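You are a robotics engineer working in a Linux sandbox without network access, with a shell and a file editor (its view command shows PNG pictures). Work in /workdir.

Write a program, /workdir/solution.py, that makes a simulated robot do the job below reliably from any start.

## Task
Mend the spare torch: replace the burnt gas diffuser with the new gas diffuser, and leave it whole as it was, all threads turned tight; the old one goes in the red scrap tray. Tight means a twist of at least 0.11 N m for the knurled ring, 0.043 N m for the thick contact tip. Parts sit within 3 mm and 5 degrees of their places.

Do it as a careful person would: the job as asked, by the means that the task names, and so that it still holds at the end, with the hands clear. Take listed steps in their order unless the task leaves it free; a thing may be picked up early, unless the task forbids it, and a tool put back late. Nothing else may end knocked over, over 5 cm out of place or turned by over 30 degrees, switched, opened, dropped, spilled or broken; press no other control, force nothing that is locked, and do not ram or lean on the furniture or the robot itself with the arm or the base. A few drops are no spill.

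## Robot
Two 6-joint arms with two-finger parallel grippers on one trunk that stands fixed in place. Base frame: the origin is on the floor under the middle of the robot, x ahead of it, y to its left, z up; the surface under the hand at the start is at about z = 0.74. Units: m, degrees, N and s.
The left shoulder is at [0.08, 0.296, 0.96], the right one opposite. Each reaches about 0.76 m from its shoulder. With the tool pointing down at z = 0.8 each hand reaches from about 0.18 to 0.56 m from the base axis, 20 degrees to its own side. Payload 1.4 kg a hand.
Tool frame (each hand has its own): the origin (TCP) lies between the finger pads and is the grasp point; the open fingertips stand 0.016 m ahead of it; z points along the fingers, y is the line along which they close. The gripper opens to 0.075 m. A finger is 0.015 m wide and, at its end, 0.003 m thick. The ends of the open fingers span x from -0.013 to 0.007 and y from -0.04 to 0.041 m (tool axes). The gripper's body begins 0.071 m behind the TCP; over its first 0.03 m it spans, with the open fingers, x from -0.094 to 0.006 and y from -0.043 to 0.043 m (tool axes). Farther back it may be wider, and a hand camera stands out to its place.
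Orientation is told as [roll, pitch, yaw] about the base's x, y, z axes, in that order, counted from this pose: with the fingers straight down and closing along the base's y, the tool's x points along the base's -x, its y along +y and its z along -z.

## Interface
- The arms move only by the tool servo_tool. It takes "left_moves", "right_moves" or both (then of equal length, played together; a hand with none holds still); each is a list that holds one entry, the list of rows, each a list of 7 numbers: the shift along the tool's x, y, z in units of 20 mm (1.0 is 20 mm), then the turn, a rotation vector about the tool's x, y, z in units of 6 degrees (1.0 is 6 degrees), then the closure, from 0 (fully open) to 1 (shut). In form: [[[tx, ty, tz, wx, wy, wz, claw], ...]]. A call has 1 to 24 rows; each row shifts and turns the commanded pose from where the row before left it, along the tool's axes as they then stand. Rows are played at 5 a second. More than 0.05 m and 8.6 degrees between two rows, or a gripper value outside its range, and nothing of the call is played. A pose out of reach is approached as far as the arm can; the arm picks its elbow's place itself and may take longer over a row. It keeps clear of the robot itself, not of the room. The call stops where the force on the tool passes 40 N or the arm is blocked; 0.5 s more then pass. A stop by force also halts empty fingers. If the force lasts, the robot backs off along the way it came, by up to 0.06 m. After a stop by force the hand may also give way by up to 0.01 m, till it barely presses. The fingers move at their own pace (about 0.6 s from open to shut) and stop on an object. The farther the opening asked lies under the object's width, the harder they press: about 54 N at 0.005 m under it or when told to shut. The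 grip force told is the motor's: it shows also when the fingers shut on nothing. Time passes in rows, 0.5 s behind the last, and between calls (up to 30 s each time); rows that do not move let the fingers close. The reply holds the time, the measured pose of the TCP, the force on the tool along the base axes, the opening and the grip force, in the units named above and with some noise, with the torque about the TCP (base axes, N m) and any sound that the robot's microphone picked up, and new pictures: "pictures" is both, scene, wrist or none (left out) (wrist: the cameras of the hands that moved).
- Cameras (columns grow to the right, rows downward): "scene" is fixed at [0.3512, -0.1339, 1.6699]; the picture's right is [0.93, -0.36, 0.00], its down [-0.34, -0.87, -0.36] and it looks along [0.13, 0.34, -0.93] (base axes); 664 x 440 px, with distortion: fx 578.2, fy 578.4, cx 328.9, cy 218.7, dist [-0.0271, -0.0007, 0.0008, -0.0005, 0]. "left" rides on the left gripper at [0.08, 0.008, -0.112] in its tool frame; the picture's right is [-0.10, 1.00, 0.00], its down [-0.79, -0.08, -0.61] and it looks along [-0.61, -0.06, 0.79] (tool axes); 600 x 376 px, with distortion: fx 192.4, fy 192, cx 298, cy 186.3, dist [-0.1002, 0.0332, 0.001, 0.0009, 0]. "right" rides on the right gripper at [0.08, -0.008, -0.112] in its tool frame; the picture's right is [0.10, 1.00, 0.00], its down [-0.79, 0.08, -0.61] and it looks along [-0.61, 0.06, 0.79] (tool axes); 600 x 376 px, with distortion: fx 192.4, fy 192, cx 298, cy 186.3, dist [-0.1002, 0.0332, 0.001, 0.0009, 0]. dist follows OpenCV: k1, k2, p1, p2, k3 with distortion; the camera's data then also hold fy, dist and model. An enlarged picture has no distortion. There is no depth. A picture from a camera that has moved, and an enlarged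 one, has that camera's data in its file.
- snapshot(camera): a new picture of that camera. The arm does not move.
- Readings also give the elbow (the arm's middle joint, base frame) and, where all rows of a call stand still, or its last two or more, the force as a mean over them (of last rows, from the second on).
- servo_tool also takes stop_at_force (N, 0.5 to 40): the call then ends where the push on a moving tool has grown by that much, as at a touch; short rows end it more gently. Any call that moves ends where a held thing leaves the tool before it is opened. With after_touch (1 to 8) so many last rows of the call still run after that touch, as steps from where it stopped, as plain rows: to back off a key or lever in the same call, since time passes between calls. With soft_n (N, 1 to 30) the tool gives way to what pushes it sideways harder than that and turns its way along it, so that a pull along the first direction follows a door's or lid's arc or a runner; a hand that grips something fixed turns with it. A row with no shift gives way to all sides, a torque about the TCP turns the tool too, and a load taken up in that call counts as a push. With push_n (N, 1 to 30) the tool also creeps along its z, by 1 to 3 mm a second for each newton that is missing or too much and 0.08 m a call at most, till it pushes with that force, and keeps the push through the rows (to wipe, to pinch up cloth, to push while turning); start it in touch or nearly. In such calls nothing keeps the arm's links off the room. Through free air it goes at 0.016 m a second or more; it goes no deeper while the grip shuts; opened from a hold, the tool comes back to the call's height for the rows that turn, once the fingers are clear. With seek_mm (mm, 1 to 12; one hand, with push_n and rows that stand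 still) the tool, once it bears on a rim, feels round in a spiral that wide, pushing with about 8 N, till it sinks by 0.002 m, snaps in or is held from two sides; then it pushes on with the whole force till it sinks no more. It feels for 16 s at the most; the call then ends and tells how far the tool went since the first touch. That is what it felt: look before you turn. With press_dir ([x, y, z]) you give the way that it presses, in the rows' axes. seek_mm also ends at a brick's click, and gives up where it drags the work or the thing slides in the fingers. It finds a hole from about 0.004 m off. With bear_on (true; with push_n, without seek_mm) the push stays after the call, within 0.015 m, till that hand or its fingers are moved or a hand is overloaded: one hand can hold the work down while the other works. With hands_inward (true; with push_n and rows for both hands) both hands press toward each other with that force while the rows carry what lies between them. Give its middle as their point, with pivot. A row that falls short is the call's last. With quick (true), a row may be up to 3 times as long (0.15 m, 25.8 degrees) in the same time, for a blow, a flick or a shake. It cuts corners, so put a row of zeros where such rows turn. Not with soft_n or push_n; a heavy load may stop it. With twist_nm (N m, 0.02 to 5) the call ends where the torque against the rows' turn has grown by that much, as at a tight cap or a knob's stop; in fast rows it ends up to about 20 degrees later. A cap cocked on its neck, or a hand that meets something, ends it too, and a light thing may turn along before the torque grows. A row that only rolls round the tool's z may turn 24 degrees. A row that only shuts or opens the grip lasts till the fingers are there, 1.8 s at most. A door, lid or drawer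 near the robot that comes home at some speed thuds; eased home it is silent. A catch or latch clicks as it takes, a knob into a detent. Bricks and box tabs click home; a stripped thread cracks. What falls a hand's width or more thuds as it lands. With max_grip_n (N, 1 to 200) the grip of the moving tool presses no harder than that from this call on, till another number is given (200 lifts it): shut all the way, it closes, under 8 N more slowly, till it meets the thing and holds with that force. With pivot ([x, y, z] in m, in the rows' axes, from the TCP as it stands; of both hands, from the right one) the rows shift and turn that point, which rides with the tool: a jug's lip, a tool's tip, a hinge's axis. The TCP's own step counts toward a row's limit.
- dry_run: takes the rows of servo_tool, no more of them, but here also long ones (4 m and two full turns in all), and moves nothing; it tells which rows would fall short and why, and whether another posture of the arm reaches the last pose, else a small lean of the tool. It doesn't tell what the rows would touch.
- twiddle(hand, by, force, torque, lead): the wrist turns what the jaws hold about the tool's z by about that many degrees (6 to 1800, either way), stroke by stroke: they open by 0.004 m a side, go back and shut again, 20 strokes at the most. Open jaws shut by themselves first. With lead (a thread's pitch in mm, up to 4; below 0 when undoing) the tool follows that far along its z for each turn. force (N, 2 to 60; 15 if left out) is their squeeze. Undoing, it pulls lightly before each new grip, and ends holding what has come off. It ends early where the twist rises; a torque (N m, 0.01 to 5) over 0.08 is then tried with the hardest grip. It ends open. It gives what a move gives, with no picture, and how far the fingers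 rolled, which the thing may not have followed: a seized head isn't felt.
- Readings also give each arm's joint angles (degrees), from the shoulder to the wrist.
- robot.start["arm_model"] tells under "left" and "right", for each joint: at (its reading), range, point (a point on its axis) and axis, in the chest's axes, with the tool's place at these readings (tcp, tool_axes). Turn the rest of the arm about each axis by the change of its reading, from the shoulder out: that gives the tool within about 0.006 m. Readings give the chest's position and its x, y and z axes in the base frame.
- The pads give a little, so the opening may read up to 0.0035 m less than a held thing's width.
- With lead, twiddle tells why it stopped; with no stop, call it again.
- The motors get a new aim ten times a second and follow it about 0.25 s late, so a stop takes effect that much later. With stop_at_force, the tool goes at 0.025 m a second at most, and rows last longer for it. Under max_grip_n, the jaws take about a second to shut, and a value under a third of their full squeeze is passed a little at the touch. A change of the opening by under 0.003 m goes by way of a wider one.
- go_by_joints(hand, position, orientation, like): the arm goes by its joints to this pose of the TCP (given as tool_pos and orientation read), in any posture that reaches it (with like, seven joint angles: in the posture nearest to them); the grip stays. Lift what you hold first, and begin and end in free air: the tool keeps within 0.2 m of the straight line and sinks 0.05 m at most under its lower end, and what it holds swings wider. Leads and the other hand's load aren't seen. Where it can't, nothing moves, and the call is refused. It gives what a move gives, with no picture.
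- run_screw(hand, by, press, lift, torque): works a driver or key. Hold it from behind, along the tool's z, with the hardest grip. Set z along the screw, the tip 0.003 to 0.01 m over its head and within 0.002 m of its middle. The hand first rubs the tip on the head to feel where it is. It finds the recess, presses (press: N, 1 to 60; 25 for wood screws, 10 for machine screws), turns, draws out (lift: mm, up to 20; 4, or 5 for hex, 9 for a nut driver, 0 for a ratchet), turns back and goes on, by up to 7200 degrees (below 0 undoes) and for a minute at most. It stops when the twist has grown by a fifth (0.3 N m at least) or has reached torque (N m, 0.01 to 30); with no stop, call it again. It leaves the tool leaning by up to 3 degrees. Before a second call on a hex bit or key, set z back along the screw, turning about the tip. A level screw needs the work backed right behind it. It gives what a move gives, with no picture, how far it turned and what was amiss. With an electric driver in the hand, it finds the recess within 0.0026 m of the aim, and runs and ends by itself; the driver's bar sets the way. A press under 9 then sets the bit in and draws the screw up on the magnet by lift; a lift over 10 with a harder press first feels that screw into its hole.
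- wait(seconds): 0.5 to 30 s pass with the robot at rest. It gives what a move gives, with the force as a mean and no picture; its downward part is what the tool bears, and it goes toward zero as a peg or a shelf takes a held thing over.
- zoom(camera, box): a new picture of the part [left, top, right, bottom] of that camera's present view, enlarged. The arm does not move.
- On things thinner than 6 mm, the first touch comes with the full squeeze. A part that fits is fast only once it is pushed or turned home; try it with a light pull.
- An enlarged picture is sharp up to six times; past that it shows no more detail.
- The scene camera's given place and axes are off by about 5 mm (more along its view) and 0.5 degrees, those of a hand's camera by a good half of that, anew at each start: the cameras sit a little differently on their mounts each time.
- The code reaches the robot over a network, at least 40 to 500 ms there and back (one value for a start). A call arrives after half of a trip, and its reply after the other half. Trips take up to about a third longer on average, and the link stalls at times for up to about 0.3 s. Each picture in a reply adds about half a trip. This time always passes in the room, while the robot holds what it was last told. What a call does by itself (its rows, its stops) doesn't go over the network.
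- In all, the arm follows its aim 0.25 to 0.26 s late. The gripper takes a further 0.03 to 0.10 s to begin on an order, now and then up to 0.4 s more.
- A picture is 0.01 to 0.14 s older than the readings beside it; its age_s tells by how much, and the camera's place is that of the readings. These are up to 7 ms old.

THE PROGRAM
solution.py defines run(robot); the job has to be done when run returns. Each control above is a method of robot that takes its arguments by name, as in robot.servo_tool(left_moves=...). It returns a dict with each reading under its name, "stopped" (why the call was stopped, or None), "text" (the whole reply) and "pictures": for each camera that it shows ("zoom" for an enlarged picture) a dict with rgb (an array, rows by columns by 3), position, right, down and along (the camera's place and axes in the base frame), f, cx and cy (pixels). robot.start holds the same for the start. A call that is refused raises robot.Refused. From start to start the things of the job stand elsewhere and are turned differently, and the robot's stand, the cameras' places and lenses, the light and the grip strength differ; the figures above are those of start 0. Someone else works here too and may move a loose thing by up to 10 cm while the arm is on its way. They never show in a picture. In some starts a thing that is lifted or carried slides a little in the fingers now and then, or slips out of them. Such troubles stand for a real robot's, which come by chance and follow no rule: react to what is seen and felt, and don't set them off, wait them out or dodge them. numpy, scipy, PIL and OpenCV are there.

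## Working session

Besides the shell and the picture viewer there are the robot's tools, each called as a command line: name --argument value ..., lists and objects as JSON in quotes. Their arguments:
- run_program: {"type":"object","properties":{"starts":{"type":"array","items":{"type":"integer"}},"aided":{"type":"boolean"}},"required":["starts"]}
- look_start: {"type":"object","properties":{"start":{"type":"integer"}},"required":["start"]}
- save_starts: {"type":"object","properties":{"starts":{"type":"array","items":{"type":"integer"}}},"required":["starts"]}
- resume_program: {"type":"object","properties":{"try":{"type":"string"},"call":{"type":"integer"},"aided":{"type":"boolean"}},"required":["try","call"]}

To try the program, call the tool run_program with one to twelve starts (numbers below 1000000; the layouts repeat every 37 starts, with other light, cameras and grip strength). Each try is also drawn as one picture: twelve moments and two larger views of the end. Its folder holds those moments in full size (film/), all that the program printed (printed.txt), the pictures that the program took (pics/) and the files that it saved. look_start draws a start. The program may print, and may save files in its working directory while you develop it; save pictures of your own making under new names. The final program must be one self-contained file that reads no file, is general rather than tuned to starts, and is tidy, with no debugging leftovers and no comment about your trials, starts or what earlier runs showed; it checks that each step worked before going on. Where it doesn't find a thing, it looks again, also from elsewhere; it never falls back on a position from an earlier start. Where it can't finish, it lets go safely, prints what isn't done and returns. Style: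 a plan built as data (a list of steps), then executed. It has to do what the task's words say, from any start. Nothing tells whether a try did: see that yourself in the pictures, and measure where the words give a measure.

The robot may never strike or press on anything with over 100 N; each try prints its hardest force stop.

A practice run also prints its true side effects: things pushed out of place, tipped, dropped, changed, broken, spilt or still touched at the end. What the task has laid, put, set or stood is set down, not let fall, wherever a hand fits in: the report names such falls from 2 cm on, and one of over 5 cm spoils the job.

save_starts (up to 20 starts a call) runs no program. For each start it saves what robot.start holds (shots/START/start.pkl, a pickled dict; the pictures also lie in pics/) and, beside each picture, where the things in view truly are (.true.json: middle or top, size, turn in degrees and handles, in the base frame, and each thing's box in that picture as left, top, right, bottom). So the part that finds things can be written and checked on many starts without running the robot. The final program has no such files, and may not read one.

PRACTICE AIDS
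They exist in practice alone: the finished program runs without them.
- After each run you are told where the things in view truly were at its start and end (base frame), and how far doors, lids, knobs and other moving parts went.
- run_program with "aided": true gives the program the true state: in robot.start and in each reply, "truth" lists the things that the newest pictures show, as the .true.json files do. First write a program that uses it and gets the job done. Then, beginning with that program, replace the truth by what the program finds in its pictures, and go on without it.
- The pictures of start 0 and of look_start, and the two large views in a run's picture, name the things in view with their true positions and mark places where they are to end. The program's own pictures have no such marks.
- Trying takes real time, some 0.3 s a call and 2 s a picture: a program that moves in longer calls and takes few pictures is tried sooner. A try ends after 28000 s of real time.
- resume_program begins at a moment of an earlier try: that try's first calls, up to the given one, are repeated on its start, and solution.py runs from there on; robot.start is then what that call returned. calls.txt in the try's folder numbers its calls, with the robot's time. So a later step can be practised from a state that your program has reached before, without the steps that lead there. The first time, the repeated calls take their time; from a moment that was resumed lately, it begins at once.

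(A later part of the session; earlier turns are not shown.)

```bash
cd /workdir && cat src/e_hand.py
```

```text
# ---------------------------------------------------------------- handling parts

SPINNERS = (0, 3, 4, 5)
SWEEP = 100
GAPE = 0.018
ASIDES = MM * np.transpose([(0, 0, -1.2, 1.2, 0, 0, -2.3, 2.3), (0, 0, 0, 0, -1.5, 1.5, 0, 0), np.zeros(8)])

# Points of the hand in the tool frame; on a finger, y counts from its pad.
FINGER_HULL = MM * np.array([(5, 3, 16), (6, 6, 0), (6, 12, -24), (6, 20, -50),
                             (-5, 3, 16), (-19, 4, 0), (-32, 6, -12), (-45, 8, -24), (-58, 11, -37), (-70, 14, -50)])
BODY_HULL = MM * np.array([*itertools.product((-94, -60, -27, 6), (-43, -15, 15, 43), [-71]),
                           *itertools.product((55, 80, 105), (-30, 0, 30), [-88]),
                           *itertools.product((-94, 6), (-43, 0, 43), (-120, -170, -220))])
LINE_OF_SIGHT = MM * np.linspace((20, 0, -16), (60, 0, -80), 5)


def distances(points, blocks):
    """How far the nearest of some blocks is from each point."""
    away = [np.full(points.shape[:-1], 1.0)]
    for block in blocks:
        x, y, z = np.moveaxis(carry(inverse(pose([block.x, block.y, block.top], block.yaw)), points), -1, 0)
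        away.append(np.max([abs(x) - block.half_x, abs(y) - block.half_y, z], axis=0))
    return np.min(away, axis=0)


def leaning(lean, hold=0.0):
    """The grip of a hand that leans toward its camera's side, with the fingertips so high above a part's foot."""
    return inverse(pose(hold * UP, 0, -lean))


class Hand(Arm):
    """An arm that handles round parts.

    `grip` is the pose in the hand of the part held or aimed at, `turn` the hand's yaw from its heading,
    `favoured` the turn that it tries first, `turns_out` how far it has turned the threaded parts from their seats,
    `misses` how often in a row it has failed to pick up a fallen part."""

    def __init__(self, robot, side):
        super().__init__(robot, side)
        self.part, self.grip, self.turn, self.favoured = None, np.eye(4), 0.0, 0.0
        self.turns_out = {RING: 0.0, TIP: 0.0}
        self.parked, self.misses = False, 0

    # -- choosing poses

    @property
    def foot(self):
        return (self.hand @ self.grip)[:3, 3]

    def on_stem(self, height):
        return np.r_[self.plate[:2], height]

    def on_torch(self, part):
        return self.on_stem(part.seat + PITCH * np.clip(self.turns_out.get(part, 0), 0, part.turns))

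    @property
    def in_thread(self):
        """Whether the part in the hand has entered the stem's thread."""
        x, y, z = self.foot - self.on_stem(STEM_TOP)
        return self.part.turns > 0 and np.hypot(x, y) < 0.007 and z < -0.0015

    def drawn_in(self, place, reach):
        """A place, drawn toward the shoulder until it is within some reach."""
        outward = (place - self.shoulder) * [1, 1, 0]
        return place - unit(outward) * max(np.linalg.norm(outward) - reach, 0)

    def reaches(self, goal):
        joints, miss = self.solve(goal, self.chain.home)
        return 36 < joints[ELBOW] < 150 and joints[WRIST] < 80 and miss < 4

    def eased(self, goal, grip=np.eye(4)):
        """The hand's pose that has what it grips at a goal, leaning outward as far as the arm needs."""
        axis = pose([0, 0, 0], self.heading(goal[:3, 3]))[:3, 1]
        for lean in range(0, 46):
            at = nudged(goal, np.r_[0, 0, 0, -lean * axis]) @ inverse(grip)
            if self.reaches(at):
                return at
        raise Trouble("a place is out of the %s arm's reach" % self.name)

    def holding(self, place):
        """The hand's pose that has the part upright with its foot at a place."""
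        return self.eased(pose(place, self.heading(place) + self.turn), self.grip)

    def best_turn(self, part, grip, place, blocks, turns=range(-90, 91, 10)):
        """The turn that leaves the hand and its camera's sight most room at a place, after how good it is."""
        finger = FINGER_HULL + [0, (part.width + GAPE) / 2, 0]
        hull = np.vstack([BODY_HULL, LINE_OF_SIGHT, *(finger * [1, side, 1] for side in (-1, 0, 1))])
        blocks = [b for b in blocks if b.top > place[2] + 0.003 and distances(place * [1, 1, 0], [b]) > 0]
        choices = []
        for turn in turns:
            goal = pose(place, self.heading(place) + turn) @ inverse(grip)
            room = distances(carry(goal @ inverse(HAND), hull), blocks).min()
            choices.append((min(room / MM, 12) - abs(turn - self.favoured) / 20, turn, goal))
        for merit, turn, goal in sorted(choices, key=lambda choice: -choice[0]):
            if all(self.reaches(shifted(goal, by * UP)) for by in (0.01, -0.01)):
                return merit, turn
        return -np.inf, 0

    def best_grip(self, part, places, blocks):
        """The grip that has reach and room at all places with the least lean, after how good it is."""
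        choices = []
        for lean in (0, 2, 4, 6, 8, 11, 14, 18, 22, 26, 30)[4 * (part is NOZZLE):]:
            grip = leaning(lean, part.hold)
            choices.append((min(self.best_turn(part, grip, place, blocks)[0] for place in places) - lean / 6, grip))
        return best(choices)

    def best_straddle(self, part, middle, blocks):
        """How best to grip across a lying part: merit, grip, turn and whether its top is on the camera's side."""
        place, choices = floor_under(middle[:3, 3]), []
        for lean, way in itertools.product((0, 12, 24, -15, -30, -45), (1, -1)):
            x, y = -way * middle[:2, 2]
            turn = (np.degrees(np.arctan2(y, x)) - self.heading(place) + 180) % 360 - 180
            merit = self.best_turn(part, leaning(lean), place, blocks, [turn] * int(abs(turn) < SWEEP))[0]
            handy = way > 0 or part.stubby
            choices.append((merit - abs(lean) / 10 + 6 * handy, leaning(lean), turn, handy))
        return best(choices)

    # -- going about

    def fold(self, heading):
        shoulder = carry(self.chain.chest, self.chain.points[0])
        self.jump(pose([*shoulder[:2], 1.0], heading) @ pose([0.18, 0, 0]) @ np.diag([-1.0, 1, -1, 1]))

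    def raised(self, at, height):
        """A pose of the hand, lifted until the fingertips or what they hold are above a height."""
        lowest = self.grip if self.part else np.eye(4)
        return self.eased(shifted(at @ lowest, UP * max(height - (at @ lowest)[2, 3], 0)), lowest)

    def rise(self, height):
        goal = self.raised(self.hand, height)
        for leeway in (0.003, 0.012):
            if goal[2, 3] > self.hand[2, 3] + leeway:
                self.move(goal, stride=0.012)
        if goal[2, 3] > self.hand[2, 3] + 0.014:
            raise Trouble("something holds the %s hand down" % self.name)

    def park(self):
        """Draws the arm in, and only then swings it to its side, out of the fixed camera's way."""
        if not self.parked:
            if self.hand[2, 3] < 0.17:
                self.rise(0.17)
            self.fold(0)
            self.fold({"left": 60, "right": -80}[self.name])
            self.parked = True

    def travel(self, goal, height):
        """Goes up, across and down to a pose, with fingers and part above a height on the way."""
        if self.parked:
            self.fold(0)
            self.parked = False
        self.rise(height)
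        self.reset_aim()
        self.move(self.raised(goal, height), self.eased(goal))

    def calibrate(self):
        """Learns from pictures where the camera sits on the hand and how the arm's readings err."""
        side = np.sign(self.shoulder[1])
        for x, y in ((-0.06, 0.17 * side), (-0.01, 0.24 * side), (-0.01, 0.13 * side), (-0.06, -0.13 * side)):
            try:
                self.travel(pose([x, y, 0.14], 0, 5), 0.17)
                self.find_mount()
                break
            except Trouble as trouble:
                print("Looking again, since %s." % trouble)
        else:
            raise Trouble("the %s camera's place on the hand is not known" % self.name)
        self.note("mount", gap(self.told_mount, self.mount) * [1e3, 1e3, 1e3, 1, 1, 1])  # dev
        self.balance(self.locate())
        self.note("gains", self.name, self.gains)  # dev
        place = self.drawn_in(np.array([-0.04, 0.04 * side, 0.16]), 0.45)
        for turn in (50, -50):
            self.travel(pose(place, self.heading(place) + turn, -8), 0.16)
            self.locate()
        self.note("errors", self.errors)  # dev
        self.calibrated = True

    def nears(self, place, within, slant=(0, 0)):
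        """Brings the part's foot to a place, and tells whether the camera finds it within about so many mm."""
        for leeway in (1.0, 1.15, 1.4, 1.7, 2.0, 2.5):
            self.locate()
            if self.settle(self.holding(place), np.multiply(within, leeway), 1.5 * leeway, self.grip[:3, 3], slant, 0):
                self.tell("approached", leeway, place * 1e3)  # dev
                return True
            self.settle(self.holding(place), np.multiply(within, 0.85 * leeway), 1.2 * leeway, self.grip[:3, 3], slant)
        return False

    def approach(self, place, within=(1.3, 1.3, 1.5)):
        if not self.nears(place, within):
            raise Trouble("the %s hand does not come to rest in its place" % self.name)

    def slide(self, place, stride=0.004):
        """Moves the part's foot to a place, in touch with whatever guides or stops it."""
        self.move(self.holding(place), stride=stride, free=False)
        self.tell("slid", place * 1e3)  # dev

    def heave(self, by):
        """Lifts or lowers the hand by the shoulder alone, along a known arc; returns how far it went."""
        before = self.hand[2, 3]
        end = self.joints + np.eye(6)[SHOULDER] * by / self.levers(self.joints)[2, SHOULDER]
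        self.follow(np.linspace(self.joints, end, 7)[1:], free=False, hold=3)
        self.tell("heaved", by * 1e3, (self.hand[2, 3] - before) * 1e3)  # dev
        return self.hand[2, 3] - before

    # -- gripping

    def pinch(self, part):
        self.rest()
        self.shut(part.force)
        self.part = part
        self.feel()

    def note_grip(self, place):
        """Takes what the hand holds to be upright, with its foot at a place."""
        self.grip = inverse(self.hand) @ pose(place, angles(self.hand)[0])

    def grasp(self, part, place):
        """Shuts the fingers on a part that stands at a place."""
        self.pinch(part)
        self.locate()
        self.note_grip(place)
        self.tell("grasped")  # dev

    @property
    def holds(self):
        return self.part is not None and self.claw == 1 and -3.5 * MM < self.opening - self.part.width < 1.5 * MM

    def feel(self):
        if not self.holds:
            raise Trouble("the %s is not in the fingers" % self.part.name)

    @property
    def end_on(self):
        """Whether the part points at the camera, so that neither a slide nor a tilt shows well."""
        return angles(self.grip)[1] < -30

    def inspect(self):
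        """Looks how the part sits in the fingers: as it did, unless a slide fits the picture much better."""
        self.feel()
        part, before = self.part, self.grip
        travel = max(before[2, 3] + part.height, 0)
        middle = carry(self.hand @ before, UP * (part.height - travel) / 2)
        view = self.closeup(middle, (part.height + travel) / 2 + 0.008)
        view.pose = inverse(HAND) @ self.mount
        guess = pose(before[:3, 3] * [1, 0, 1], 0, angles(before)[1])
        tilt = 0.3 if self.end_on else 4
        aside, tilts = span(0.0051, 0.0005), span(2.5 * tilt, 3)
        firm_share, firm = fit_solid(view, part.profile, guess, [0.003, 0.0005, 0.0001, 1, tilt, 0.01],
                                     twists(aside, pitch=tilts))
        slides = twists(aside, z=np.arange(0.003, -travel, -0.001), pitch=tilts)
        slides[:, :3] = slides[:, :3] @ guess[:3, :3].T
        slid_share, slid = fit_solid(view, part.profile, guess, [0.01, 0.0005, 0.02, 1, 4, 0.01], slides)
        self.note("inspect", part.name, show(self.grip), show(firm), firm_share, show(slid), slid_share)  # dev
        self.grip = slid if slid_share > firm_share + 0.06 and not self.end_on else firm
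        if before[2, 3] - self.grip[2, 3] > max(0.004, part.height / 8):
            raise Trouble("the %s has slid in the fingers" % part.name)

    def release(self):
        self.rest()
        self.open(self.part.width + GAPE)
        self.part = None

    # -- fitting

    def wiggle(self):
        """Rocks the soft wrist, so that a part that bears on a chamfer slides off it."""
        turns = np.radians(np.arange(0, 900, 45))
        sway = np.outer(3.0 * np.sin(turns), np.eye(6)[3]) + np.outer(2.0 * np.cos(turns), np.eye(6)[4])
        self.play([*(self.aim + sway), *[self.aim] * 2])
        self.tell("wiggled")  # dev

    def enter(self, mouth, play):
        """Leads the part's foot down past a mouth that leaves it some play; if it catches, also a little aside.

        The height of a part seen end on is in doubt, and is corrected by where it touches the rim."""
        lever = self.levers(self.solve(self.holding(mouth))[0])[:3, SHOULDER]
        way, doubt = lever / lever[2], 0.002 * self.end_on
        start = pose(mouth + (0.004 + doubt) * way, self.heading(mouth) + self.turn)
        if self.foot[2] > mouth[2] + 0.01:
            self.slide(mouth + (0.006 + doubt) * UP, stride=0.006)
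        for aside in ASIDES:
            self.nears(carry(start, aside), (play / MM, play / MM, 2), way[:2])
            self.heave(mouth[2] - 0.007 - doubt - self.foot[2])
            sunk = mouth[2] - self.foot[2]
            if sunk < 0.0025 + doubt:
                self.wiggle()
            self.locate()
            if mouth[2] - self.foot[2] > 0.0025 + doubt:
                return
            if self.end_on:
                self.grip = self.grip @ pose(sunk * UP)
            self.slide(mouth + (0.006 + doubt) * UP)
            self.inspect()
        raise Trouble("the %s does not go into its place" % self.part.name)

    def set_down(self, place):
        """Lowers the part toward a place and on, until something bears it and it stays behind its aim.

        Above the place, only more than a sticking shoulder's lag counts."""
        if self.foot[2] > place[2] + 0.005:
            self.slide(place + 0.002 * UP)
        degree = abs(self.levers(self.joints)[2, SHOULDER])
        for depth in self.foot[2] - 0.75 * degree * np.arange(1, 14):
            before = self.foot[2]
            self.slide(np.r_[place[:2], depth])
            lag = 0.5 if self.foot[2] < place[2] + 0.0025 else 2.0
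            if self.foot[2] > max(depth + lag * degree, before - 0.002):
                return
        raise Trouble("the hand meets nothing on its way down")

    def lay_down(self):
        """Lowers the part right where it is, without turning the hand."""
        self.note_grip(self.foot)
        self.turn = angles(self.hand)[0] - self.heading(self.foot)
        self.set_down(floor_under(self.foot) + 0.03 * UP)

    # -- threads

    def spin(self, turn, swing=16.0, hold=2, extra=0.0):
        """Spins the hand about the stem to a turn, while shoulder and elbow stand still."""
        path = [self.joints]
        middle = self.on_stem(self.hand[2, 3])
        offset = frame(origin=self.grip[:3, 3] * [1, 1, 0])
        for between in np.linspace(self.turn, turn, int(abs(turn - self.turn) / swing) + 2)[1:]:
            goal = pose(middle, self.heading(middle) + between) @ inverse(offset)
            path.append(self.solve(goal, path[-1], SPINNERS)[0])
        self.follow(path[1:], free=self.part is None, hold=hold, extra=extra)
        self.turn = turn
        self.tell("spun", turn, self.aim[ROLL] - self.joints[ROLL])  # dev

    def screw(self, turn, swing, hold=2, extra=0.0):
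        """Spins a threaded part with the hand, and counts its turns."""
        self.turns_out[self.part] += (turn - self.turn) / 360
        self.spin(turn, swing, hold, extra)

    def regrip(self, turn):
        """Lets a threaded part go, spins back to a turn and grips the part again."""
        part = self.part
        self.release()
        self.grip = pose(-part.hold * UP)
        self.spin(turn)
        self.approach(self.on_torch(part), (2.0, 2.0, 1.5))
        self.shut(part.force)
        self.part = part
        self.feel()

    def comes_off(self, force=4.0):
        """Pulls lightly at the part, and tells whether it came up."""
        risen = 0.0
        for pull in (0.008, 0.011, 0.014):
            risen += self.heave(pull)
            if risen > 0.003 or np.linalg.norm(self.reply[self.name + "_contact_force"]) > force:
                break
        self.feel()
        return risen > 0.003

    def unscrew(self):
        """Turns the part out stroke by stroke; past the thread's end, a firmer pull frees one that is cocked."""
        part = self.part
        for _ in range(14):
            self.screw(SWEEP, swing=16)
            self.note_grip(self.on_torch(part))
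            past = self.turns_out[part] - part.turns
            if past > -0.5 and self.comes_off(8 if past > 0.5 else 4):
                return
            self.regrip(-SWEEP)
        raise Trouble("the %s does not come off its thread" % part.name)

    def start_thread(self):
        """Turns the part into its thread under a light push from the shoulder. Returns whether the thread took."""
        part = self.part
        height, play = part.ledges[-1]
        for _ in range(3):
            self.turns_out[part] = part.turns
            self.screw(-SWEEP, swing=10, extra=np.eye(6)[SHOULDER] * (DRAG[SHOULDER] + 0.6))
            if not self.comes_off():
                return True
            self.spin(SWEEP)
            self.enter(self.on_stem(height), play)
            self.set_down(self.on_stem(part.seat + PITCH * part.turns))
        return False

    def tighten(self):
        """Screws the part in, in short steps, until the wrist feels its twist on top of the running torque.

        Returns whether that came at the thread's end, as it should."""
        part, stance, torques = self.part, self.joints, [0.055] * 12
        while self.turns_out[part] > -2:
            if self.turn <= -SWEEP:
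                self.regrip(SWEEP)
                stance = self.joints
            early = self.turns_out[part] > 0.5
            rising = np.mean(torques[-2:]) - np.median(torques) > 0.03 or max(torques[-8:]) - np.median(torques) > 0.09
            creep = (self.joints - stance) * np.isin(range(6), (SHOULDER, ELBOW))
            self.screw(max(self.turn - (4 if rising else 25 if early else 10), -SWEEP - 4), 9, hold=0, extra=-creep)
            torques.append(self.reply[self.name + "_ft_torque"][2])
            if np.mean(torques[-2:]) - np.median(torques) >= max(part.twist, 0.16 * early):
                self.note("tight", self.turns_out[part], np.median(torques), torques[-8:])  # dev
                return self.turns_out[part] < 0.8
        return False

    def press_home(self):
        """Presses the part down, harder each time. Returns whether it was heard to snap in."""
        for depth in np.arange(0.004, 0.06, 0.007):
            self.slide(self.on_stem(self.part.seat - depth), stride=0.006)
            if "snap" in self.reply["text"]:
                return True
        if self.comes_off():
            raise Trouble("the %s does not snap in" % self.part.name)
        return False
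```

```bash
cd /workdir && cat src/a_base.py src/c_parts.py
```

```text
"""Mends the spare MIG torch: takes its front end apart, swaps the gas diffuser and rebuilds it.

Places are told in the bench frame: its origin lies on the board's top face under the torch's
stem, x points away from the robot and z up. Units are metres, degrees and newtons.
"""
import itertools
from collections import namedtuple

import cv2
import numpy as np
from scipy import ndimage
from scipy.spatial.transform import Rotation

UP = np.array([0.0, 0.0, 1.0])
MM = 1e-3


class Trouble(Exception):
    """A step did not work."""


# ---------------------------------------------------------------- geometry

def frame(axes=np.eye(3), origin=(0, 0, 0)):
    out = np.eye(4)
    out[:3, :3], out[:3, 3] = axes, origin
    return out


def rotation(vector):
    """Matrix of a rotation vector given in degrees."""
    return cv2.Rodrigues(np.radians(np.asarray(vector, float)))[0]


def rotation_vector(matrix):
    skew = (matrix - matrix.T)[[2, 0, 1], [1, 2, 0]] / 2
    sine = np.linalg.norm(skew)
    return skew / max(sine, 1e-15) * np.degrees(np.arctan2(sine, (np.trace(matrix) - 1) / 2))


def pose(origin, yaw=0.0, pitch=0.0, roll=0.0):
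    return frame(rotation([0, 0, yaw]) @ rotation([0, pitch, 0]) @ rotation([roll, 0, 0]), origin)


def angles(at):
    """Yaw, pitch and roll of a pose."""
    return np.degrees([np.arctan2(at[1, 0], at[0, 0]), -np.arcsin(np.clip(at[2, 0], -1, 1)),
                       np.arctan2(at[2, 1], at[2, 2])])


def inverse(at):
    return frame(at[:3, :3].T, -at[:3, :3].T @ at[:3, 3])


def carry(at, points):
    return np.asarray(points, float) @ at[:3, :3].T + at[:3, 3]


def shifted(at, by):
    return frame(at[:3, :3], at[:3, 3] + by)


def nudged(at, twist):
    """A pose shifted by twist[:3] and turned about its own origin by twist[3:6]."""
    return frame(rotation(twist[3:6]) @ at[:3, :3], at[:3, 3] + twist[:3])


def gap(start, goal):
    """The twist that nudges start onto goal."""
    return np.r_[goal[:3, 3] - start[:3, 3], rotation_vector(goal[:3, :3] @ start[:3, :3].T)]


def best(choices):
    """The choice whose first entry, its merit, is highest."""
    return max(choices, key=lambda choice: choice[0])


def unit(vectors):
    return vectors / (np.linalg.norm(vectors, axis=-1, keepdims=True) + 1e-12)


def slopes(function, at, step=1e-5):
    """Jacobian of a function, by differences."""
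    here = function(at)
    return np.stack([(function(at + step * e) - here) / step for e in np.eye(len(at))], -1)



# ---------------------------------------------------------------- round parts

class Part:
    """A round part of the torch, with lengths given in mm.

    section: radius and height of its corners; tint: its hue; seat: the height of its foot on the torch;
    hold, width, force: how high above its foot, how wide and how hard it is gripped;
    ledges: the heights where it can catch on its way down the stem, each with the play there;
    turns, twist: the length of its thread and the torque (N m) to which it is tightened."""

    def __init__(self, name, section, tint, seat, hold, width, force, ledges=((91, 0.7),), turns=0, twist=0.0):
        self.name, self.tint, self.force, self.turns, self.twist = name, tint, force, turns, twist
        self.profile, self.ledges = MM * np.array(section), MM * np.array(ledges)
        self.seat, self.hold, self.width = MM * seat, MM * hold, MM * width
        self.radius, self.height = self.profile.max(0)

    @property
    def stubby(self):
        """Whether the part is a short sleeve, whose two ends look alike."""
        return self.height < 3 * self.radius


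STEM_TOP = 0.091
PITCH = 0.001
SLEEVE = [(6.1, 0), (10.1, 0), (10.35, 0.4), (10.35, 21.7), (6.1, 22), (5.4, 21.2), (5.4, 1.4), (6.1, 0)]
NOZZLE = Part("nozzle", [(12.5, 0), (14.3, 0), (14.3, 18), (14, 56), (11, 86), (9, 86), (12.5, 0)],
              tint=(0.47, 0.3), seat=38, hold=30, width=28, force=40,
              ledges=[(121, 2.5), (87, 1.5), (75, 1.0), (53, 0.7)])
TIP = Part("contact tip", [(0, 0), (1.4, 0), (3, 3), (3, 8), (6, 8.2), (6, 29), (3.4, 37.6), (0.6, 38), (0, 38)],
           tint=(0.55, 0.3), seat=83, hold=13, width=12, force=30, ledges=[(91.8, 0.7)], turns=4, twist=0.085)
RING = Part("knurled ring", [(5.9, 0), (8.7, 0), (9.1, 0.6), (9.1, 11), (8.5, 12), (6.2, 12), (5.5, 11.1), (5.5, 1.4),
                             (5.9, 0)], tint=(0.2, 0.5), seat=75, hold=4.5, width=17.5, force=42, turns=3, twist=0.165)
BURNT = Part("burnt diffuser", SLEEVE, tint=(0.22, 0.12), seat=53, hold=6, width=20.7, force=22)
NEW = Part("new diffuser", SLEEVE, tint=(0.02, 0.03), seat=53, hold=6, width=20.7, force=22)


def solid_edges(profile, eye, spacing=0.0012):
    """The visible rims and outline of a body turned from a profile of (radius, height) pairs.

    Returns points and the edges' directions there."""
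    bearing, far = np.arctan2(eye[1], eye[0]), np.hypot(*eye[:2])
    points, along = [], []
    for (r0, z0), (r1, z1) in zip(profile, profile[1:]):
        turns = bearing + np.linspace(0, 2 * np.pi, int(2 * np.pi * r0 / spacing), endpoint=False)
        points += [(r0 * np.cos(a), r0 * np.sin(a), z0) for a in turns]
        along += [(-np.sin(a), np.cos(a), 0) for a in turns]
        touch = (r0 + (r1 - r0) * (eye[2] - z0) / (z1 - z0)) / far if z1 - z0 > 2 * spacing else 1
        for a in bearing + np.array([-1, 1]) * np.arccos(touch) if abs(touch) < 1 else ():
            ends = np.array([(r * np.cos(a), r * np.sin(a), z) for r, z in ((r0, z0), (r1, z1))])
            line = np.linspace(*ends, int((z1 - z0) / spacing) + 1)[1:-1]
            points += list(line)
            along += [unit(ends[1] - ends[0])] * len(line)
    points, along = np.array(points), np.array(along)
    seen = ~pierces(profile, points, unit(eye - points))
    return points[seen], along[seen]


def pierces(profile, points, ways):
    """Whether rays from points run through the body."""
    cell, low = 0.0001, profile[:, 1].min() - 0.001
    section = np.zeros((int(np.ptp(profile[:, 1]) / cell) + 20, int(profile[:, 0].max() / cell) + 10), np.uint8)
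    section = cv2.erode(cv2.fillPoly(section, [np.int32(np.round((profile - [0, low]) / cell))], 1), np.ones((3, 3)))
    rays = points[:, None] + ways[:, None] * np.geomspace(0.0008, 0.1, 50)[:, None]
    rows = np.round((rays[..., 2] - low) / cell).astype(int).clip(0, len(section) - 1)
    columns = np.round(np.hypot(rays[..., 0], rays[..., 1]) / cell).astype(int).clip(0, section.shape[1] - 1)
    return section[rows, columns].any(1)


def twists(x=(0,), y=(0,), z=(0,), pitch=(0,), yaw=(0,)):
    """All combinations of some shifts and turns."""
    return np.array(list(itertools.product(x, y, z, (0,), pitch, yaw)), float)


def span(reach, step):
    return step * np.arange(-(reach // step), reach // step + 1)


def shown_edges(view, profile, at):
    """The edges of a round part that face a camera: points in the part's frame, pixels and normals."""
    eye = view.pose[:3, 3]
    model, along = solid_edges(profile, carry(inverse(at), eye))
    points, along = carry(at, model), along @ at[:3, :3].T
    return (model, *view.normals(points, along, np.cross(points - eye, along)))


def likeliest(view, profile, guess, starts, blur=1.0, mask=None):
    """The one of some twists of a guess that lays a part's edges on the strongest ones, after their strength.

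    With a mask, edges count only as far as the mask fills them."""
    tones = np.sqrt(cv2.GaussianBlur(view.rgb, (0, 0), blur) + 4)
    model, _, normal = shown_edges(view, profile, guess)
    strengths = []
    for some in np.array_split(starts, len(starts) // 1000 + 1):
        turns = Rotation.from_rotvec(np.radians(some[:, 3:])).as_matrix() @ guess[:3, :3]
        pixels = view.project(model @ turns.transpose(0, 2, 1) + (guess[:3, 3] + some[:, :3])[:, None])
        step = view.sample(pixels + 2 * blur * normal, tones) - view.sample(pixels - 2 * blur * normal, tones)
        strength = np.tanh(np.linalg.norm(step, axis=-1) / 1.5).mean(1)
        strengths += list(strength if mask is None else strength * filling(view, pixels, mask) ** 2)
    return max(strengths), starts[np.argmax(strengths)]


def filling(view, outlines, mask):
    """The mean of a mask just within each of some outlines."""
    inner = 0.82 * outlines + 0.18 * outlines.mean(1, keepdims=True)
    return (view.sample(inner, mask) * view.shows(inner)).mean(1)


def colour_mask(view, part):
    """How far each pixel goes with a part's hue rather than with that of board, tray, plate or table."""
    own, *others = (likeness(cv2.blur(view.rgb, (3, 3)), tint) for tint in (part.tint, WOOD, RED, GREY, BLUE))
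    return np.float32(np.minimum(own / (np.max(others, 0) + 0.01), 1))


def fit_solid(view, profile, guess, sizes, starts):
    """Fits a round part to the edges in a picture, beginning at the likeliest of some twists of a guess.

    `sizes` tells how large the twist may be. Returns the share of the edges that fit, and the pose."""
    values, spread = likeliest(view, profile, guess, starts)[1], np.diag(sizes) ** 2
    for reach in (8, 4, 3):
        model, pixels, normal = shown_edges(view, profile, nudged(guess, values))
        offsets, colours, shown = view.profiles(pixels, normal, reach + 3)
        slope = 2 * np.linalg.norm(ndimage.gaussian_filter1d(np.sqrt(colours + 4), 2.0, axis=1, order=1), axis=-1)
        good = shown & (slope > 0.12) & (abs(offsets) <= reach)
        offset, score = best_peaks(offsets, slope, good * np.tanh(slope / 0.6) / (1 + 2 * (offsets / reach) ** 2))
        values, _, miss = fit_edges(lambda v: view.project(carry(nudged(guess, v), model)), values, spread,
                                    pixels + offset[:, None] * normal, normal, 0.3 * score, max(1.2, reach / 3))
    return np.mean((score > 0) & (abs(miss) < 1.5)), nudged(guess, values)


def fit_standing(view, part, place, reach, rise=0.0001):
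    starts = twists(span(reach, 0.0007), span(reach, 0.0007), span(2 * rise, 0.0007))
    return fit_solid(view, part.profile, frame(origin=place), [reach, reach, rise, 0.1, 0.1, 0.01], starts)


def fits_lying(view, part, place, reach):
    """The likeliest fits, by edges and colour, of a part that lies with its middle within `reach` of a place."""
    profile, step = part.profile - [0, part.height / 2], max(part.height / 30, 0.0009)
    blur = 0.6 * step * view.focal[0] / np.linalg.norm(view.pose[:3, 3] - place)
    starts, mask, rough = twists(span(reach, step), span(reach, step)), colour_mask(view, part), []
    for yaw, propped in itertools.product(range(0, 360, 10), (0, 0.01)):
        guess = pose(place + (part.radius + propped) * UP, yaw, 90)
        strength, twist = likeliest(view, profile, guess, starts, blur, mask)
        rough.append((strength, nudged(guess, twist)))
    starts = twists(span(1.4 * step, step / 3), span(1.4 * step, step / 3), yaw=span(6, 1.5))
    for _, guess in sorted(rough, key=lambda found: -found[0])[:16]:
        share, middle = fit_solid(view, profile, guess, [0.005, 0.005, 0.005, 8, 8, 8], starts)
        yield share * filling(view, shown_edges(view, profile, middle)[1][None], mask)[0], middle


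def mistaken(view, part, middle):
    """Whether what shows around a point is the other diffuser."""
    across = span(0.61 * part.radius, 0.3 * part.radius)
    colours = view.sample(view.project(middle + twists(across, across)[None, :, :3]))
    return part is (BURNT if np.median(colours, (0, 1)).min() > 66 else NEW)


# ---------------------------------------------------------------- cameras

Block = namedtuple("Block", "x y half_x half_y top yaw", defaults=[0.0])

WORK_AREA = (-0.27, 0.2, -0.4, 0.4)
TABLE_AREA = (-0.3, 0.23, -0.48, 0.62)
FAIR_FIT, SURE_FIT = 0.52, 0.7


def peaks(grid, score, apart, count):
    """The points of a grid where a score is highest, so many cells apart."""
    rows, columns = np.nonzero((score == ndimage.maximum_filter(score, 2 * apart + 1)) & (score > 0))
    order = np.argsort(-score[rows, columns])[:count]
    return grid[rows[order], columns[order]]


def find_tray(view):
    """The red tray as a block, if the picture shows it."""
    grid = level_grid(WORK_AREA, 0.016, 0.002)
    red = ndimage.binary_opening(likeness(view.colours(grid), RED) > 0.4, np.ones((3, 3)))
    for middle in peaks(grid, ndimage.gaussian_filter(red * 1.0, 18) - 0.25, 20, 1):
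        points = grid[red & (np.linalg.norm(grid - middle, axis=-1) < 0.085)]
        (x, y), size, yaw = cv2.minAreaRect(np.float32(points[:, :2] / MM))
        if 70 < min(size) and max(size) < 140:
            return Block(x * MM, y * MM, *np.where(np.equal(size, max(size)), 0.056, 0.046), 0.028, yaw)
    return None


def holds_scrap(view, tray):
    """Whether something of a diffuser's size hides the tray's red floor."""
    x, y = tray.half_x - 0.009, tray.half_y - 0.009
    colours = view.colours(carry(pose([tray.x, tray.y, 0], tray.yaw), level_grid((-x, x, -y, y), 0.016, 0.001)))
    redness = colours[..., 0] - colours[..., 1]
    return ndimage.binary_opening((redness < 0.45 * np.median(redness)) & colours.any(-1), np.ones((5, 5))).sum() > 120


def likely_places(view, part, area, heights, before=None):
    """Where a part's colour, at some heights, stands out from what is around it or from an earlier view."""
    floor, scores = floor_under(level_grid(area, 0.0, 0.0015)), []
    for height in heights:
        colours = view.colours(floor + height * UP)
        if before is None:
            paleness = np.uint8(colours.min(-1))
            paler = paleness * 1.0 - cv2.medianBlur(paleness, 61)
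            odd = paler * (1 - inside(PLATE, floor) / 2) if part is NEW else -paler
        else:
            odd = abs(colours - before.colours(floor + height * UP)).max(-1)
        score = np.maximum(odd - 15, 0) * likeness(colours, part.tint) * colours.any(-1)
        scores.append(ndimage.gaussian_filter(score, part.radius / 0.002))
    return list(peaks(floor, np.prod(scores, 0) - 1, 12, 5))


class Camera:
    """One of the robot's cameras; `eye` is its pose on the bench, `gains` even out its brightness and colour cast."""

    eye = np.eye(4)

    def __init__(self, robot, name):
        self.robot, self.name, self.lens = robot, name, View(robot.start["pictures"][name])
        self.gains = np.full(3, 185 / np.clip(np.percentile(self.lens.rgb[..., 1], 97), 20, 185), np.float32)

    def picture(self, box):
        """An enlarged picture of a part of the view, given in shares of it."""
        box = (np.reshape(box, (2, 2)) * self.lens.size).ravel()
        view = View(self.robot.zoom(camera=self.name, box=[int(round(v)) for v in box])["pictures"]["zoom"])
        view.pose, view.rgb = self.eye, view.rgb * self.gains
        return view

    def balance(self, view, tint=WOOD):
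        """Gives the wood, which shows with about some hue, its proper colour in a view and all later ones."""
        change = LIT_WOOD / wood_colour(view, tint)
        self.gains, view.rgb = self.gains * change, view.rgb * change

    def picture_of(self, points):
        pixels = self.lens.project(points, self.eye).reshape(-1, 2) / self.lens.size
        half = np.clip(np.ptp(pixels, axis=0).max() / 2, 1 / 12, 0.5)
        middle = np.clip((pixels.min(0) + pixels.max(0)) / 2, half, 1 - half)
        return self.picture(np.r_[middle - half, middle + half])

    def closeup(self, point, size):
        return self.picture_of(point + size * np.vstack([np.eye(3), -np.eye(3)]))

    def sees_on_stem(self, part, seat):
        """Whether a part is on the torch's stem, be it a little high or askew."""
        view = self.closeup(seat + UP * part.height / 2, part.height / 2 + 0.015)
        share, at = fit_standing(view, part, seat, 0.0025, 0.002)
        filled = filling(view, shown_edges(view, part.profile, at)[1][None], colour_mask(view, part))[0]
        self.note("on_stem", self.name, part.name, at[:3, 3] * 1e3, share, filled)  # dev
        return share * filled > 0.32

    def spot(self, part, place, reach, rise=0.0001):
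        """Where a standing part's foot is, if it shows within `reach` of a place and `rise` of its height."""
        view = self.closeup(place + UP * part.height / 2, part.height / 2 + 0.012 + reach)
        share, at = fit_standing(view, part, place, reach, rise)
        self.note("spot", self.name, part.name, place * 1e3, np.r_[at[:3, 3] * 1e3, angles(at)[1:]], share)  # dev
        return at[:3, 3] if share > 0.42 and not mistaken(view, part, at[:3, 3] + UP * part.height / 2) else None

    def make_out(self, part, place):
        """How well a part that stands or lies near a place fits the picture, and the pose of its middle."""
        view = self.closeup(place + UP * part.height / 3, 0.8 * part.height + 0.016)
        share, foot = fit_standing(view, part, place, part.radius + 0.004)
        share, at = best([(share, shifted(foot, UP * part.height / 2)),
                          *fits_lying(view, part, place, part.height / 2 + 0.003)])
        self.note("make_out", self.name, part.name, place * 1e3, at[:3, 3] * 1e3, at[:3, 2], share)  # dev
        return 0.0 if mistaken(view, part, at[:3, 3]) else share, at


def match(view, outer, weights, area, yaws, wood=WOOD):
    """How well a pattern of weights over an outer area can meet the wood in a view, and at which level pose."""
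    model = level_grid(outer, 0.0, 0.004)
    pattern, matches = np.float32(weights(model)), []
    for yaw in yaws:
        grid = carry(pose([0, 0, 0], yaw), level_grid(area, 0.0, 0.004))
        fit = cv2.matchTemplate(np.float32(likeness(view.colours(grid), wood)), pattern, cv2.TM_CCOEFF)
        peak = np.unravel_index(fit.argmax(), fit.shape)
        matches.append((fit[peak] / (pattern.var() * pattern.size), pose(grid[peak], yaw) @ pose(-model[0, 0])))
    return best(matches)


class Overview(Camera):
    """The fixed camera, which finds the board and with it the bench frame."""

    def __init__(self, robot):
        super().__init__(robot, "scene")
        level = pose([0, 0, 0.74 - TABLE])
        view = self.picture((0, 0, 1, 1))
        view.pose = inverse(level) @ view.told
        matches = [(*match(view, np.add(BOARD, (-0.03, 0.03) * 2), lambda at: inside(BOARD, at) & ~inside(PLATE, at),
                           (0.05, 1.0, -0.9, 0.9), range(-40, 41, 2), wood), wood)
                   for wood in WOOD + np.outer((-0.26, -0.13, 0, 0.13), (1, 0.7))]
        fit, board, wood = best(matches)
        if fit < 0.35:
            raise Trouble("the board is not to be seen")
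        self.bench = level @ board
        view.pose = inverse(self.bench) @ view.told
        self.balance(view, wood)
        self.balance(view)
        fit_outline(view, np.zeros(3), np.diag([0.01] * 3 + [0.7] * 3 + [0.002, 0.002, 1]) ** 2, (6, 3, 2))
        self.note("overview", fit, self.bench[:3, 3], angles(self.bench))  # dev
        self.eye = view.pose
        self.first_view = self.whole_view()

    def whole_view(self):
        return self.picture_of(level_grid(WORK_AREA, 0.0, 0.01))

    def find_plate(self, view):
        """The x, y and yaw of the torch's plate on the board."""
        _, at = match(view, np.add(PLATE, (-0.012, 0.012) * 2), lambda at: ~inside(PLATE, at),
                      (-0.12, 0.18, -0.19, 0.19), range(-45, 46, 3))
        plate = np.r_[at[:2, 3], angles(at)[0]]
        spread = np.diag([0.003] * 3 + [0.1] * 3 + [0.006, 0.006, 3]) ** 2
        values = fit_outline(view, plate, spread, (9, 5, 3, 2))[0]
        self.note("plate", plate * [1e3, 1e3, 1], (plate + values[6:]) * [1e3, 1e3, 1])  # dev
        self.eye = view.pose
        return plate + values[6:]
```

```bash
cd /workdir && cat src/b_view.py
```

```text
# ---------------------------------------------------------------- pictures

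class View:
    """A picture with its camera: `told` is the pose that came with it, `pose` that on the bench."""

    def __init__(self, picture):
        self.rgb = np.asarray(picture["rgb"], np.float32)
        self.size = np.array(self.rgb.shape[1::-1])
        self.focal = np.array([picture["f"], picture.get("fy", picture["f"])])
        self.centre = np.array([picture["cx"], picture["cy"]])
        self.dist = np.array(picture.get("dist", np.zeros(5)), float)
        u, _, vt = np.linalg.svd(np.array([picture[k] for k in ("right", "down", "along")]).T)
        self.told = frame(u @ vt, picture["position"])
        self.pose = self.told

    def project(self, points, camera=None):
        seen = carry(inverse(self.pose if camera is None else camera), points)
        x, y = np.moveaxis(np.clip(seen[..., :2] / np.maximum(seen[..., 2:], 1e-4), -4, 4), -1, 0)
        k1, k2, p1, p2, k3 = self.dist
        r = x * x + y * y
        gain = 1 + r * (k1 + r * (k2 + r * k3))
        return np.stack([x * gain + 2 * p1 * x * y + p2 * (r + 2 * x * x),
                         y * gain + p1 * (r + 2 * y * y) + 2 * p2 * x * y], -1) * self.focal + self.centre

    def shows(self, pixels, margin=3):
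        return ((pixels >= margin) & (pixels <= self.size - 1 - margin)).all(-1)

    def sample(self, pixels, image=None):
        grid = np.asarray(pixels, np.float32)
        return cv2.remap(self.rgb if image is None else image, grid[..., 0], grid[..., 1],
                         cv2.INTER_LINEAR, borderMode=cv2.BORDER_REPLICATE)

    def colours(self, grid):
        """The colours of a grid of points; black where they are out of view."""
        pixels = self.project(grid)
        return self.sample(pixels) * self.shows(pixels)[..., None]

    def normals(self, points, along, across):
        """Pixels of edge points, and the edges' normals there, on the side of `across`."""
        pixels = self.project(points)
        normal = unit((self.project(points + 1e-4 * along) - pixels)[:, ::-1] * [-1, 1])
        side = ((self.project(points + 1e-4 * across) - pixels) * normal).sum(1)
        return pixels, normal * np.where(side < 0, -1, 1)[:, None]

    def profiles(self, pixels, normal, reach):
        """Colours along the normals in steps of half a pixel: offsets, colours, whether in view."""
        offsets = np.arange(-reach, reach + 0.01, 0.5)
        line = pixels[:, None] + offsets[:, None] * normal[:, None]
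        aside = (normal[:, ::-1] * [-1, 1])[:, None]
        return offsets, sum(self.sample(line + k * aside) for k in (-1, 0, 1)) / 3, self.shows(line)


def level_grid(area, height, cell):
    xs, ys = (np.arange(low, high + cell / 2, cell) for low, high in (area[:2], area[2:]))
    return np.stack(np.meshgrid(xs, ys, [height], indexing="ij"), -1)[:, :, 0]


def hue(colours):
    """Log ratios red to green and green to blue, which shadows hardly change; all deep reds count alike."""
    return np.minimum(-np.diff(np.log(np.maximum(colours, 0) + 8), axis=-1), (RED[0], np.inf))


def likeness(colours, wanted):
    """How near colours come to a hue, from 0 to 1."""
    return np.exp(-(((hue(colours) - wanted) / [0.17, 0.2]) ** 2).sum(-1) / 2)


def best_peaks(offsets, slope, score):
    """Per profile, the offset of the best-scoring peak of the slope, and its score."""
    peak = (slope >= np.roll(slope, 1, 1)) & (slope > np.roll(slope, -1, 1))
    score = np.where(peak, score, 0)
    k = score.argmax(1).clip(1, len(offsets) - 2)
    a, b, c = (slope[np.arange(len(k)), k + d] for d in (-1, 0, 1))
    return offsets[k] + np.clip(0.25 * (a - c) / np.minimum(a - 2 * b + c, -1e-6), -0.5, 0.5), score.max(1)


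def fit_edges(pixels_of, values, spread, found, normal, weight, scale):
    """Robust fit of model edges to found ones, under a prior of zero mean and covariance `spread`.

    Returns the values, their covariance and the misses in pixels."""
    prior = np.linalg.inv(spread)
    for soften in (2.0, 1.4, 1.0, 1.0):
        miss = ((found - pixels_of(values)) * normal).sum(1)
        lever = slopes(lambda v: (pixels_of(v) * normal).sum(1), values)
        trust = weight / (1 + (miss / (scale * soften)) ** 2) ** 2
        covariance = np.linalg.inv(lever.T @ (lever * trust[:, None]) + prior)
        values = values + covariance @ (lever.T @ (trust * miss) - prior @ values)
    return values, covariance, ((found - pixels_of(values)) * normal).sum(1)


# ---------------------------------------------------------------- the board and the torch's plate

BOARD = (-0.052, 0.188, -0.31, 0.31)
PLATE = (-0.0445, 0.0647, -0.0697, 0.0697)
HOLE = np.array([-0.0173, 0.1356, 0.012])
PLATE_TOP = 0.0118
HOLE_BOTTOM = 0.004
TABLE = -0.01
BEVEL = 0.0008
WOOD, RED, GREY, BLUE = (0.15, 0.32), (0.72, 0.03), (0.02, 0.02), (-0.16, -0.15)
LIT_WOOD = np.float32([193, 165, 118])


def inside(area, points):
    x, y = points[..., 0], points[..., 1]
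    return (area[0] < x) & (x < area[1]) & (area[2] < y) & (y < area[3])


def floor_under(points):
    floor = np.array(points, float)
    in_hole = np.linalg.norm((floor - HOLE)[..., :2], axis=-1) < 0.005
    floor[..., 2] = np.select([in_hole, inside(PLATE, floor), inside(BOARD, floor)], [HOLE_BOTTOM, PLATE_TOP, 0], TABLE)
    return floor


def outline(eye):
    """Points on the edges of board and plate, with the way to the wood, and what each one is."""
    rows = []
    for on_plate, (x0, x1, y0, y1), counts in ((0, BOARD, (80, 30)), (1, PLATE, (36, 28))):
        sides = (((x0, y0), (x0, y1), (-1, 0), counts[0]), ((x1, y0), (x1, y1), (1, 0), counts[0]),
                 ((x0, y0), (x1, y0), (0, -1), counts[1]), ((x0, y1), (x1, y1), (0, 1), counts[1]))
        for start, end, outward, count in sides:
            faces_eye = np.dot(outward, eye[:2] - start) > 0
            z = on_plate * (0.0006 if faces_eye else PLATE_TOP) - BEVEL
            to_wood = np.multiply(outward, 1 if on_plate else -1)
            rows += [(*xy, z, *to_wood, 0, on_plate, faces_eye) for xy in np.linspace(start, end, count + 2)[1:-1]]
    rows = np.array(rows)
    return rows[:, :3], rows[:, 3:6], rows[:, 6] > 0, rows[:, 7] > 0


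def wood_colour(view, tint=WOOD):
    """The colour of the board's brighter half in this picture."""
    colours = view.colours(level_grid(BOARD, 0.0, 0.01))
    colours = colours[(likeness(colours, tint) > 0.4) & colours.all(-1)]
    if len(colours) < 20:
        return LIT_WOOD
    return np.median(colours[colours[:, 1] >= np.median(colours[:, 1])], 0)


def fit_outline(view, plate, spread, reaches, values=np.zeros(9)):
    """Fits camera and plate to the edges of the wood; sets view.pose.

    The nine values are a twist of the camera and a change of the plate's x, y and yaw.
    Returns them, their covariance and how many edge points fit on the board and on the plate."""
    camera = view.pose
    for reach in reaches:
        view.pose = nudged(camera, values)
        wood = hue(wood_colour(view))
        model, to_wood, on_plate, faces_eye = outline(view.pose[:3, 3])

        def points_of(v):
            x, y, yaw = plate + v[6:]
            return np.where(on_plate[:, None], carry(pose([x, y, 0], yaw), model), model)

        pixels, normal = view.normals(points_of(values), np.cross(to_wood, UP), to_wood)
        offsets, colours, shown = view.profiles(pixels, normal, reach + 4)
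        slope = 2 * ndimage.gaussian_filter1d(colours[..., 0], 1.4, axis=1, order=1)
        colours = ndimage.uniform_filter1d(colours, 3, axis=1)
        like_wood = likeness(colours, wood)
        drop = np.roll(colours[..., 0], 4, 1) / (np.roll(colours[..., 0], -4, 1) + 1)
        ends = np.where((faces_eye & ~on_plate)[:, None], drop < 0.75,
                        (np.roll(like_wood, 6, 1) < 0.4) | ((drop < 0.55) & ~faces_eye[:, None]))
        good = shown & ends & (np.roll(like_wood, -6, 1) > 0.5) & (slope > 3) & (abs(offsets) <= reach)
        offset, score = best_peaks(offsets, slope, good * np.minimum(slope, 15) / (1 + 2 * (offsets / reach) ** 2))
        weight = (score > 0) * np.where(faces_eye & on_plate, 0.05, 1.0)
        values, covariance, miss = fit_edges(lambda v: view.project(points_of(v), nudged(camera, v)), values, spread,
                                             pixels + offset[:, None] * normal, normal, weight, max(0.6, reach / 4))
    view.pose = nudged(camera, values)
    return values, covariance, np.bincount(on_plate[(score > 0) & (abs(miss) < 0.7)], minlength=2)


# ---------------------------------------------------------------- the fingers

FINGER = MM * np.array([(6.22, 12.23, -23.5), (5.79, 7.71, -11.59), (5.77, 3.05, 14.96), (6.47, 1.91, 15.12),
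                        (4.99, 0.11, 15.8), (-5.26, 0.11, 15.68), (-18.88, 0.1, 0.61)])


def fit_fingers(view, mount, opening):
    """The camera's true pose in the tool frame, from the fingers' outline against the wood."""
    model = np.vstack([np.c_[np.linspace(a, b, n + 2)[1:-1], np.tile(unit(b - a), (n, 1))]
                       for a, b, n in zip(FINGER, FINGER[1:], (6, 10, 1, 2, 6, 8))])
    points = np.vstack([(model[:, :3] + [0, opening / 2, 0]) * [1, side, 1] for side in (-1, 1)])
    along = np.vstack([model[:, 3:] * [1, side, 1] * side for side in (-1, 1)])
    spread = np.diag([0.005] * 3 + [0.25] * 3) ** 2

    def edges(values):
        view.pose = nudged(mount, values)
        return view.normals(points, along, np.cross(points - view.pose[:3, 3], along))

    def contrast(values):
        pixels, normal = edges(values)
        inner, outer = view.sample(np.array([pixels - 4 * normal, pixels + 4 * normal]))[..., 0]
        return np.log((outer + 8) / (inner + 8)).clip(-1, 1).sum()

    steps = np.arange(-0.010, 0.0101, 0.0008)
    values = max((np.r_[mount[:3, :3] @ shift, 0, 0, 0]
                  for shift in itertools.product(steps, steps, (-0.008, -0.004, 0, 0.004, 0.008))), key=contrast)
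    for reach in (10, 5, 3):
        pixels, normal = edges(values)
        offsets, colours, shown = view.profiles(pixels, normal, reach)
        slope = 2 * ndimage.gaussian_filter1d(colours[..., 0], 1.5, axis=1, order=1)
        offset, score = best_peaks(offsets, slope, slope * shown * (slope > 8))
        values, _, miss = fit_edges(lambda v: view.project(points, nudged(mount, v)), values, spread,
                                    pixels + offset[:, None] * normal, normal, 2.0 * (score > 0), reach / 2.5)
    if ((score > 0) & (abs(miss) < 1.2)).sum() < 34:
        raise Trouble("the fingers do not show clearly in the hand's camera")
    return nudged(mount, values)
```

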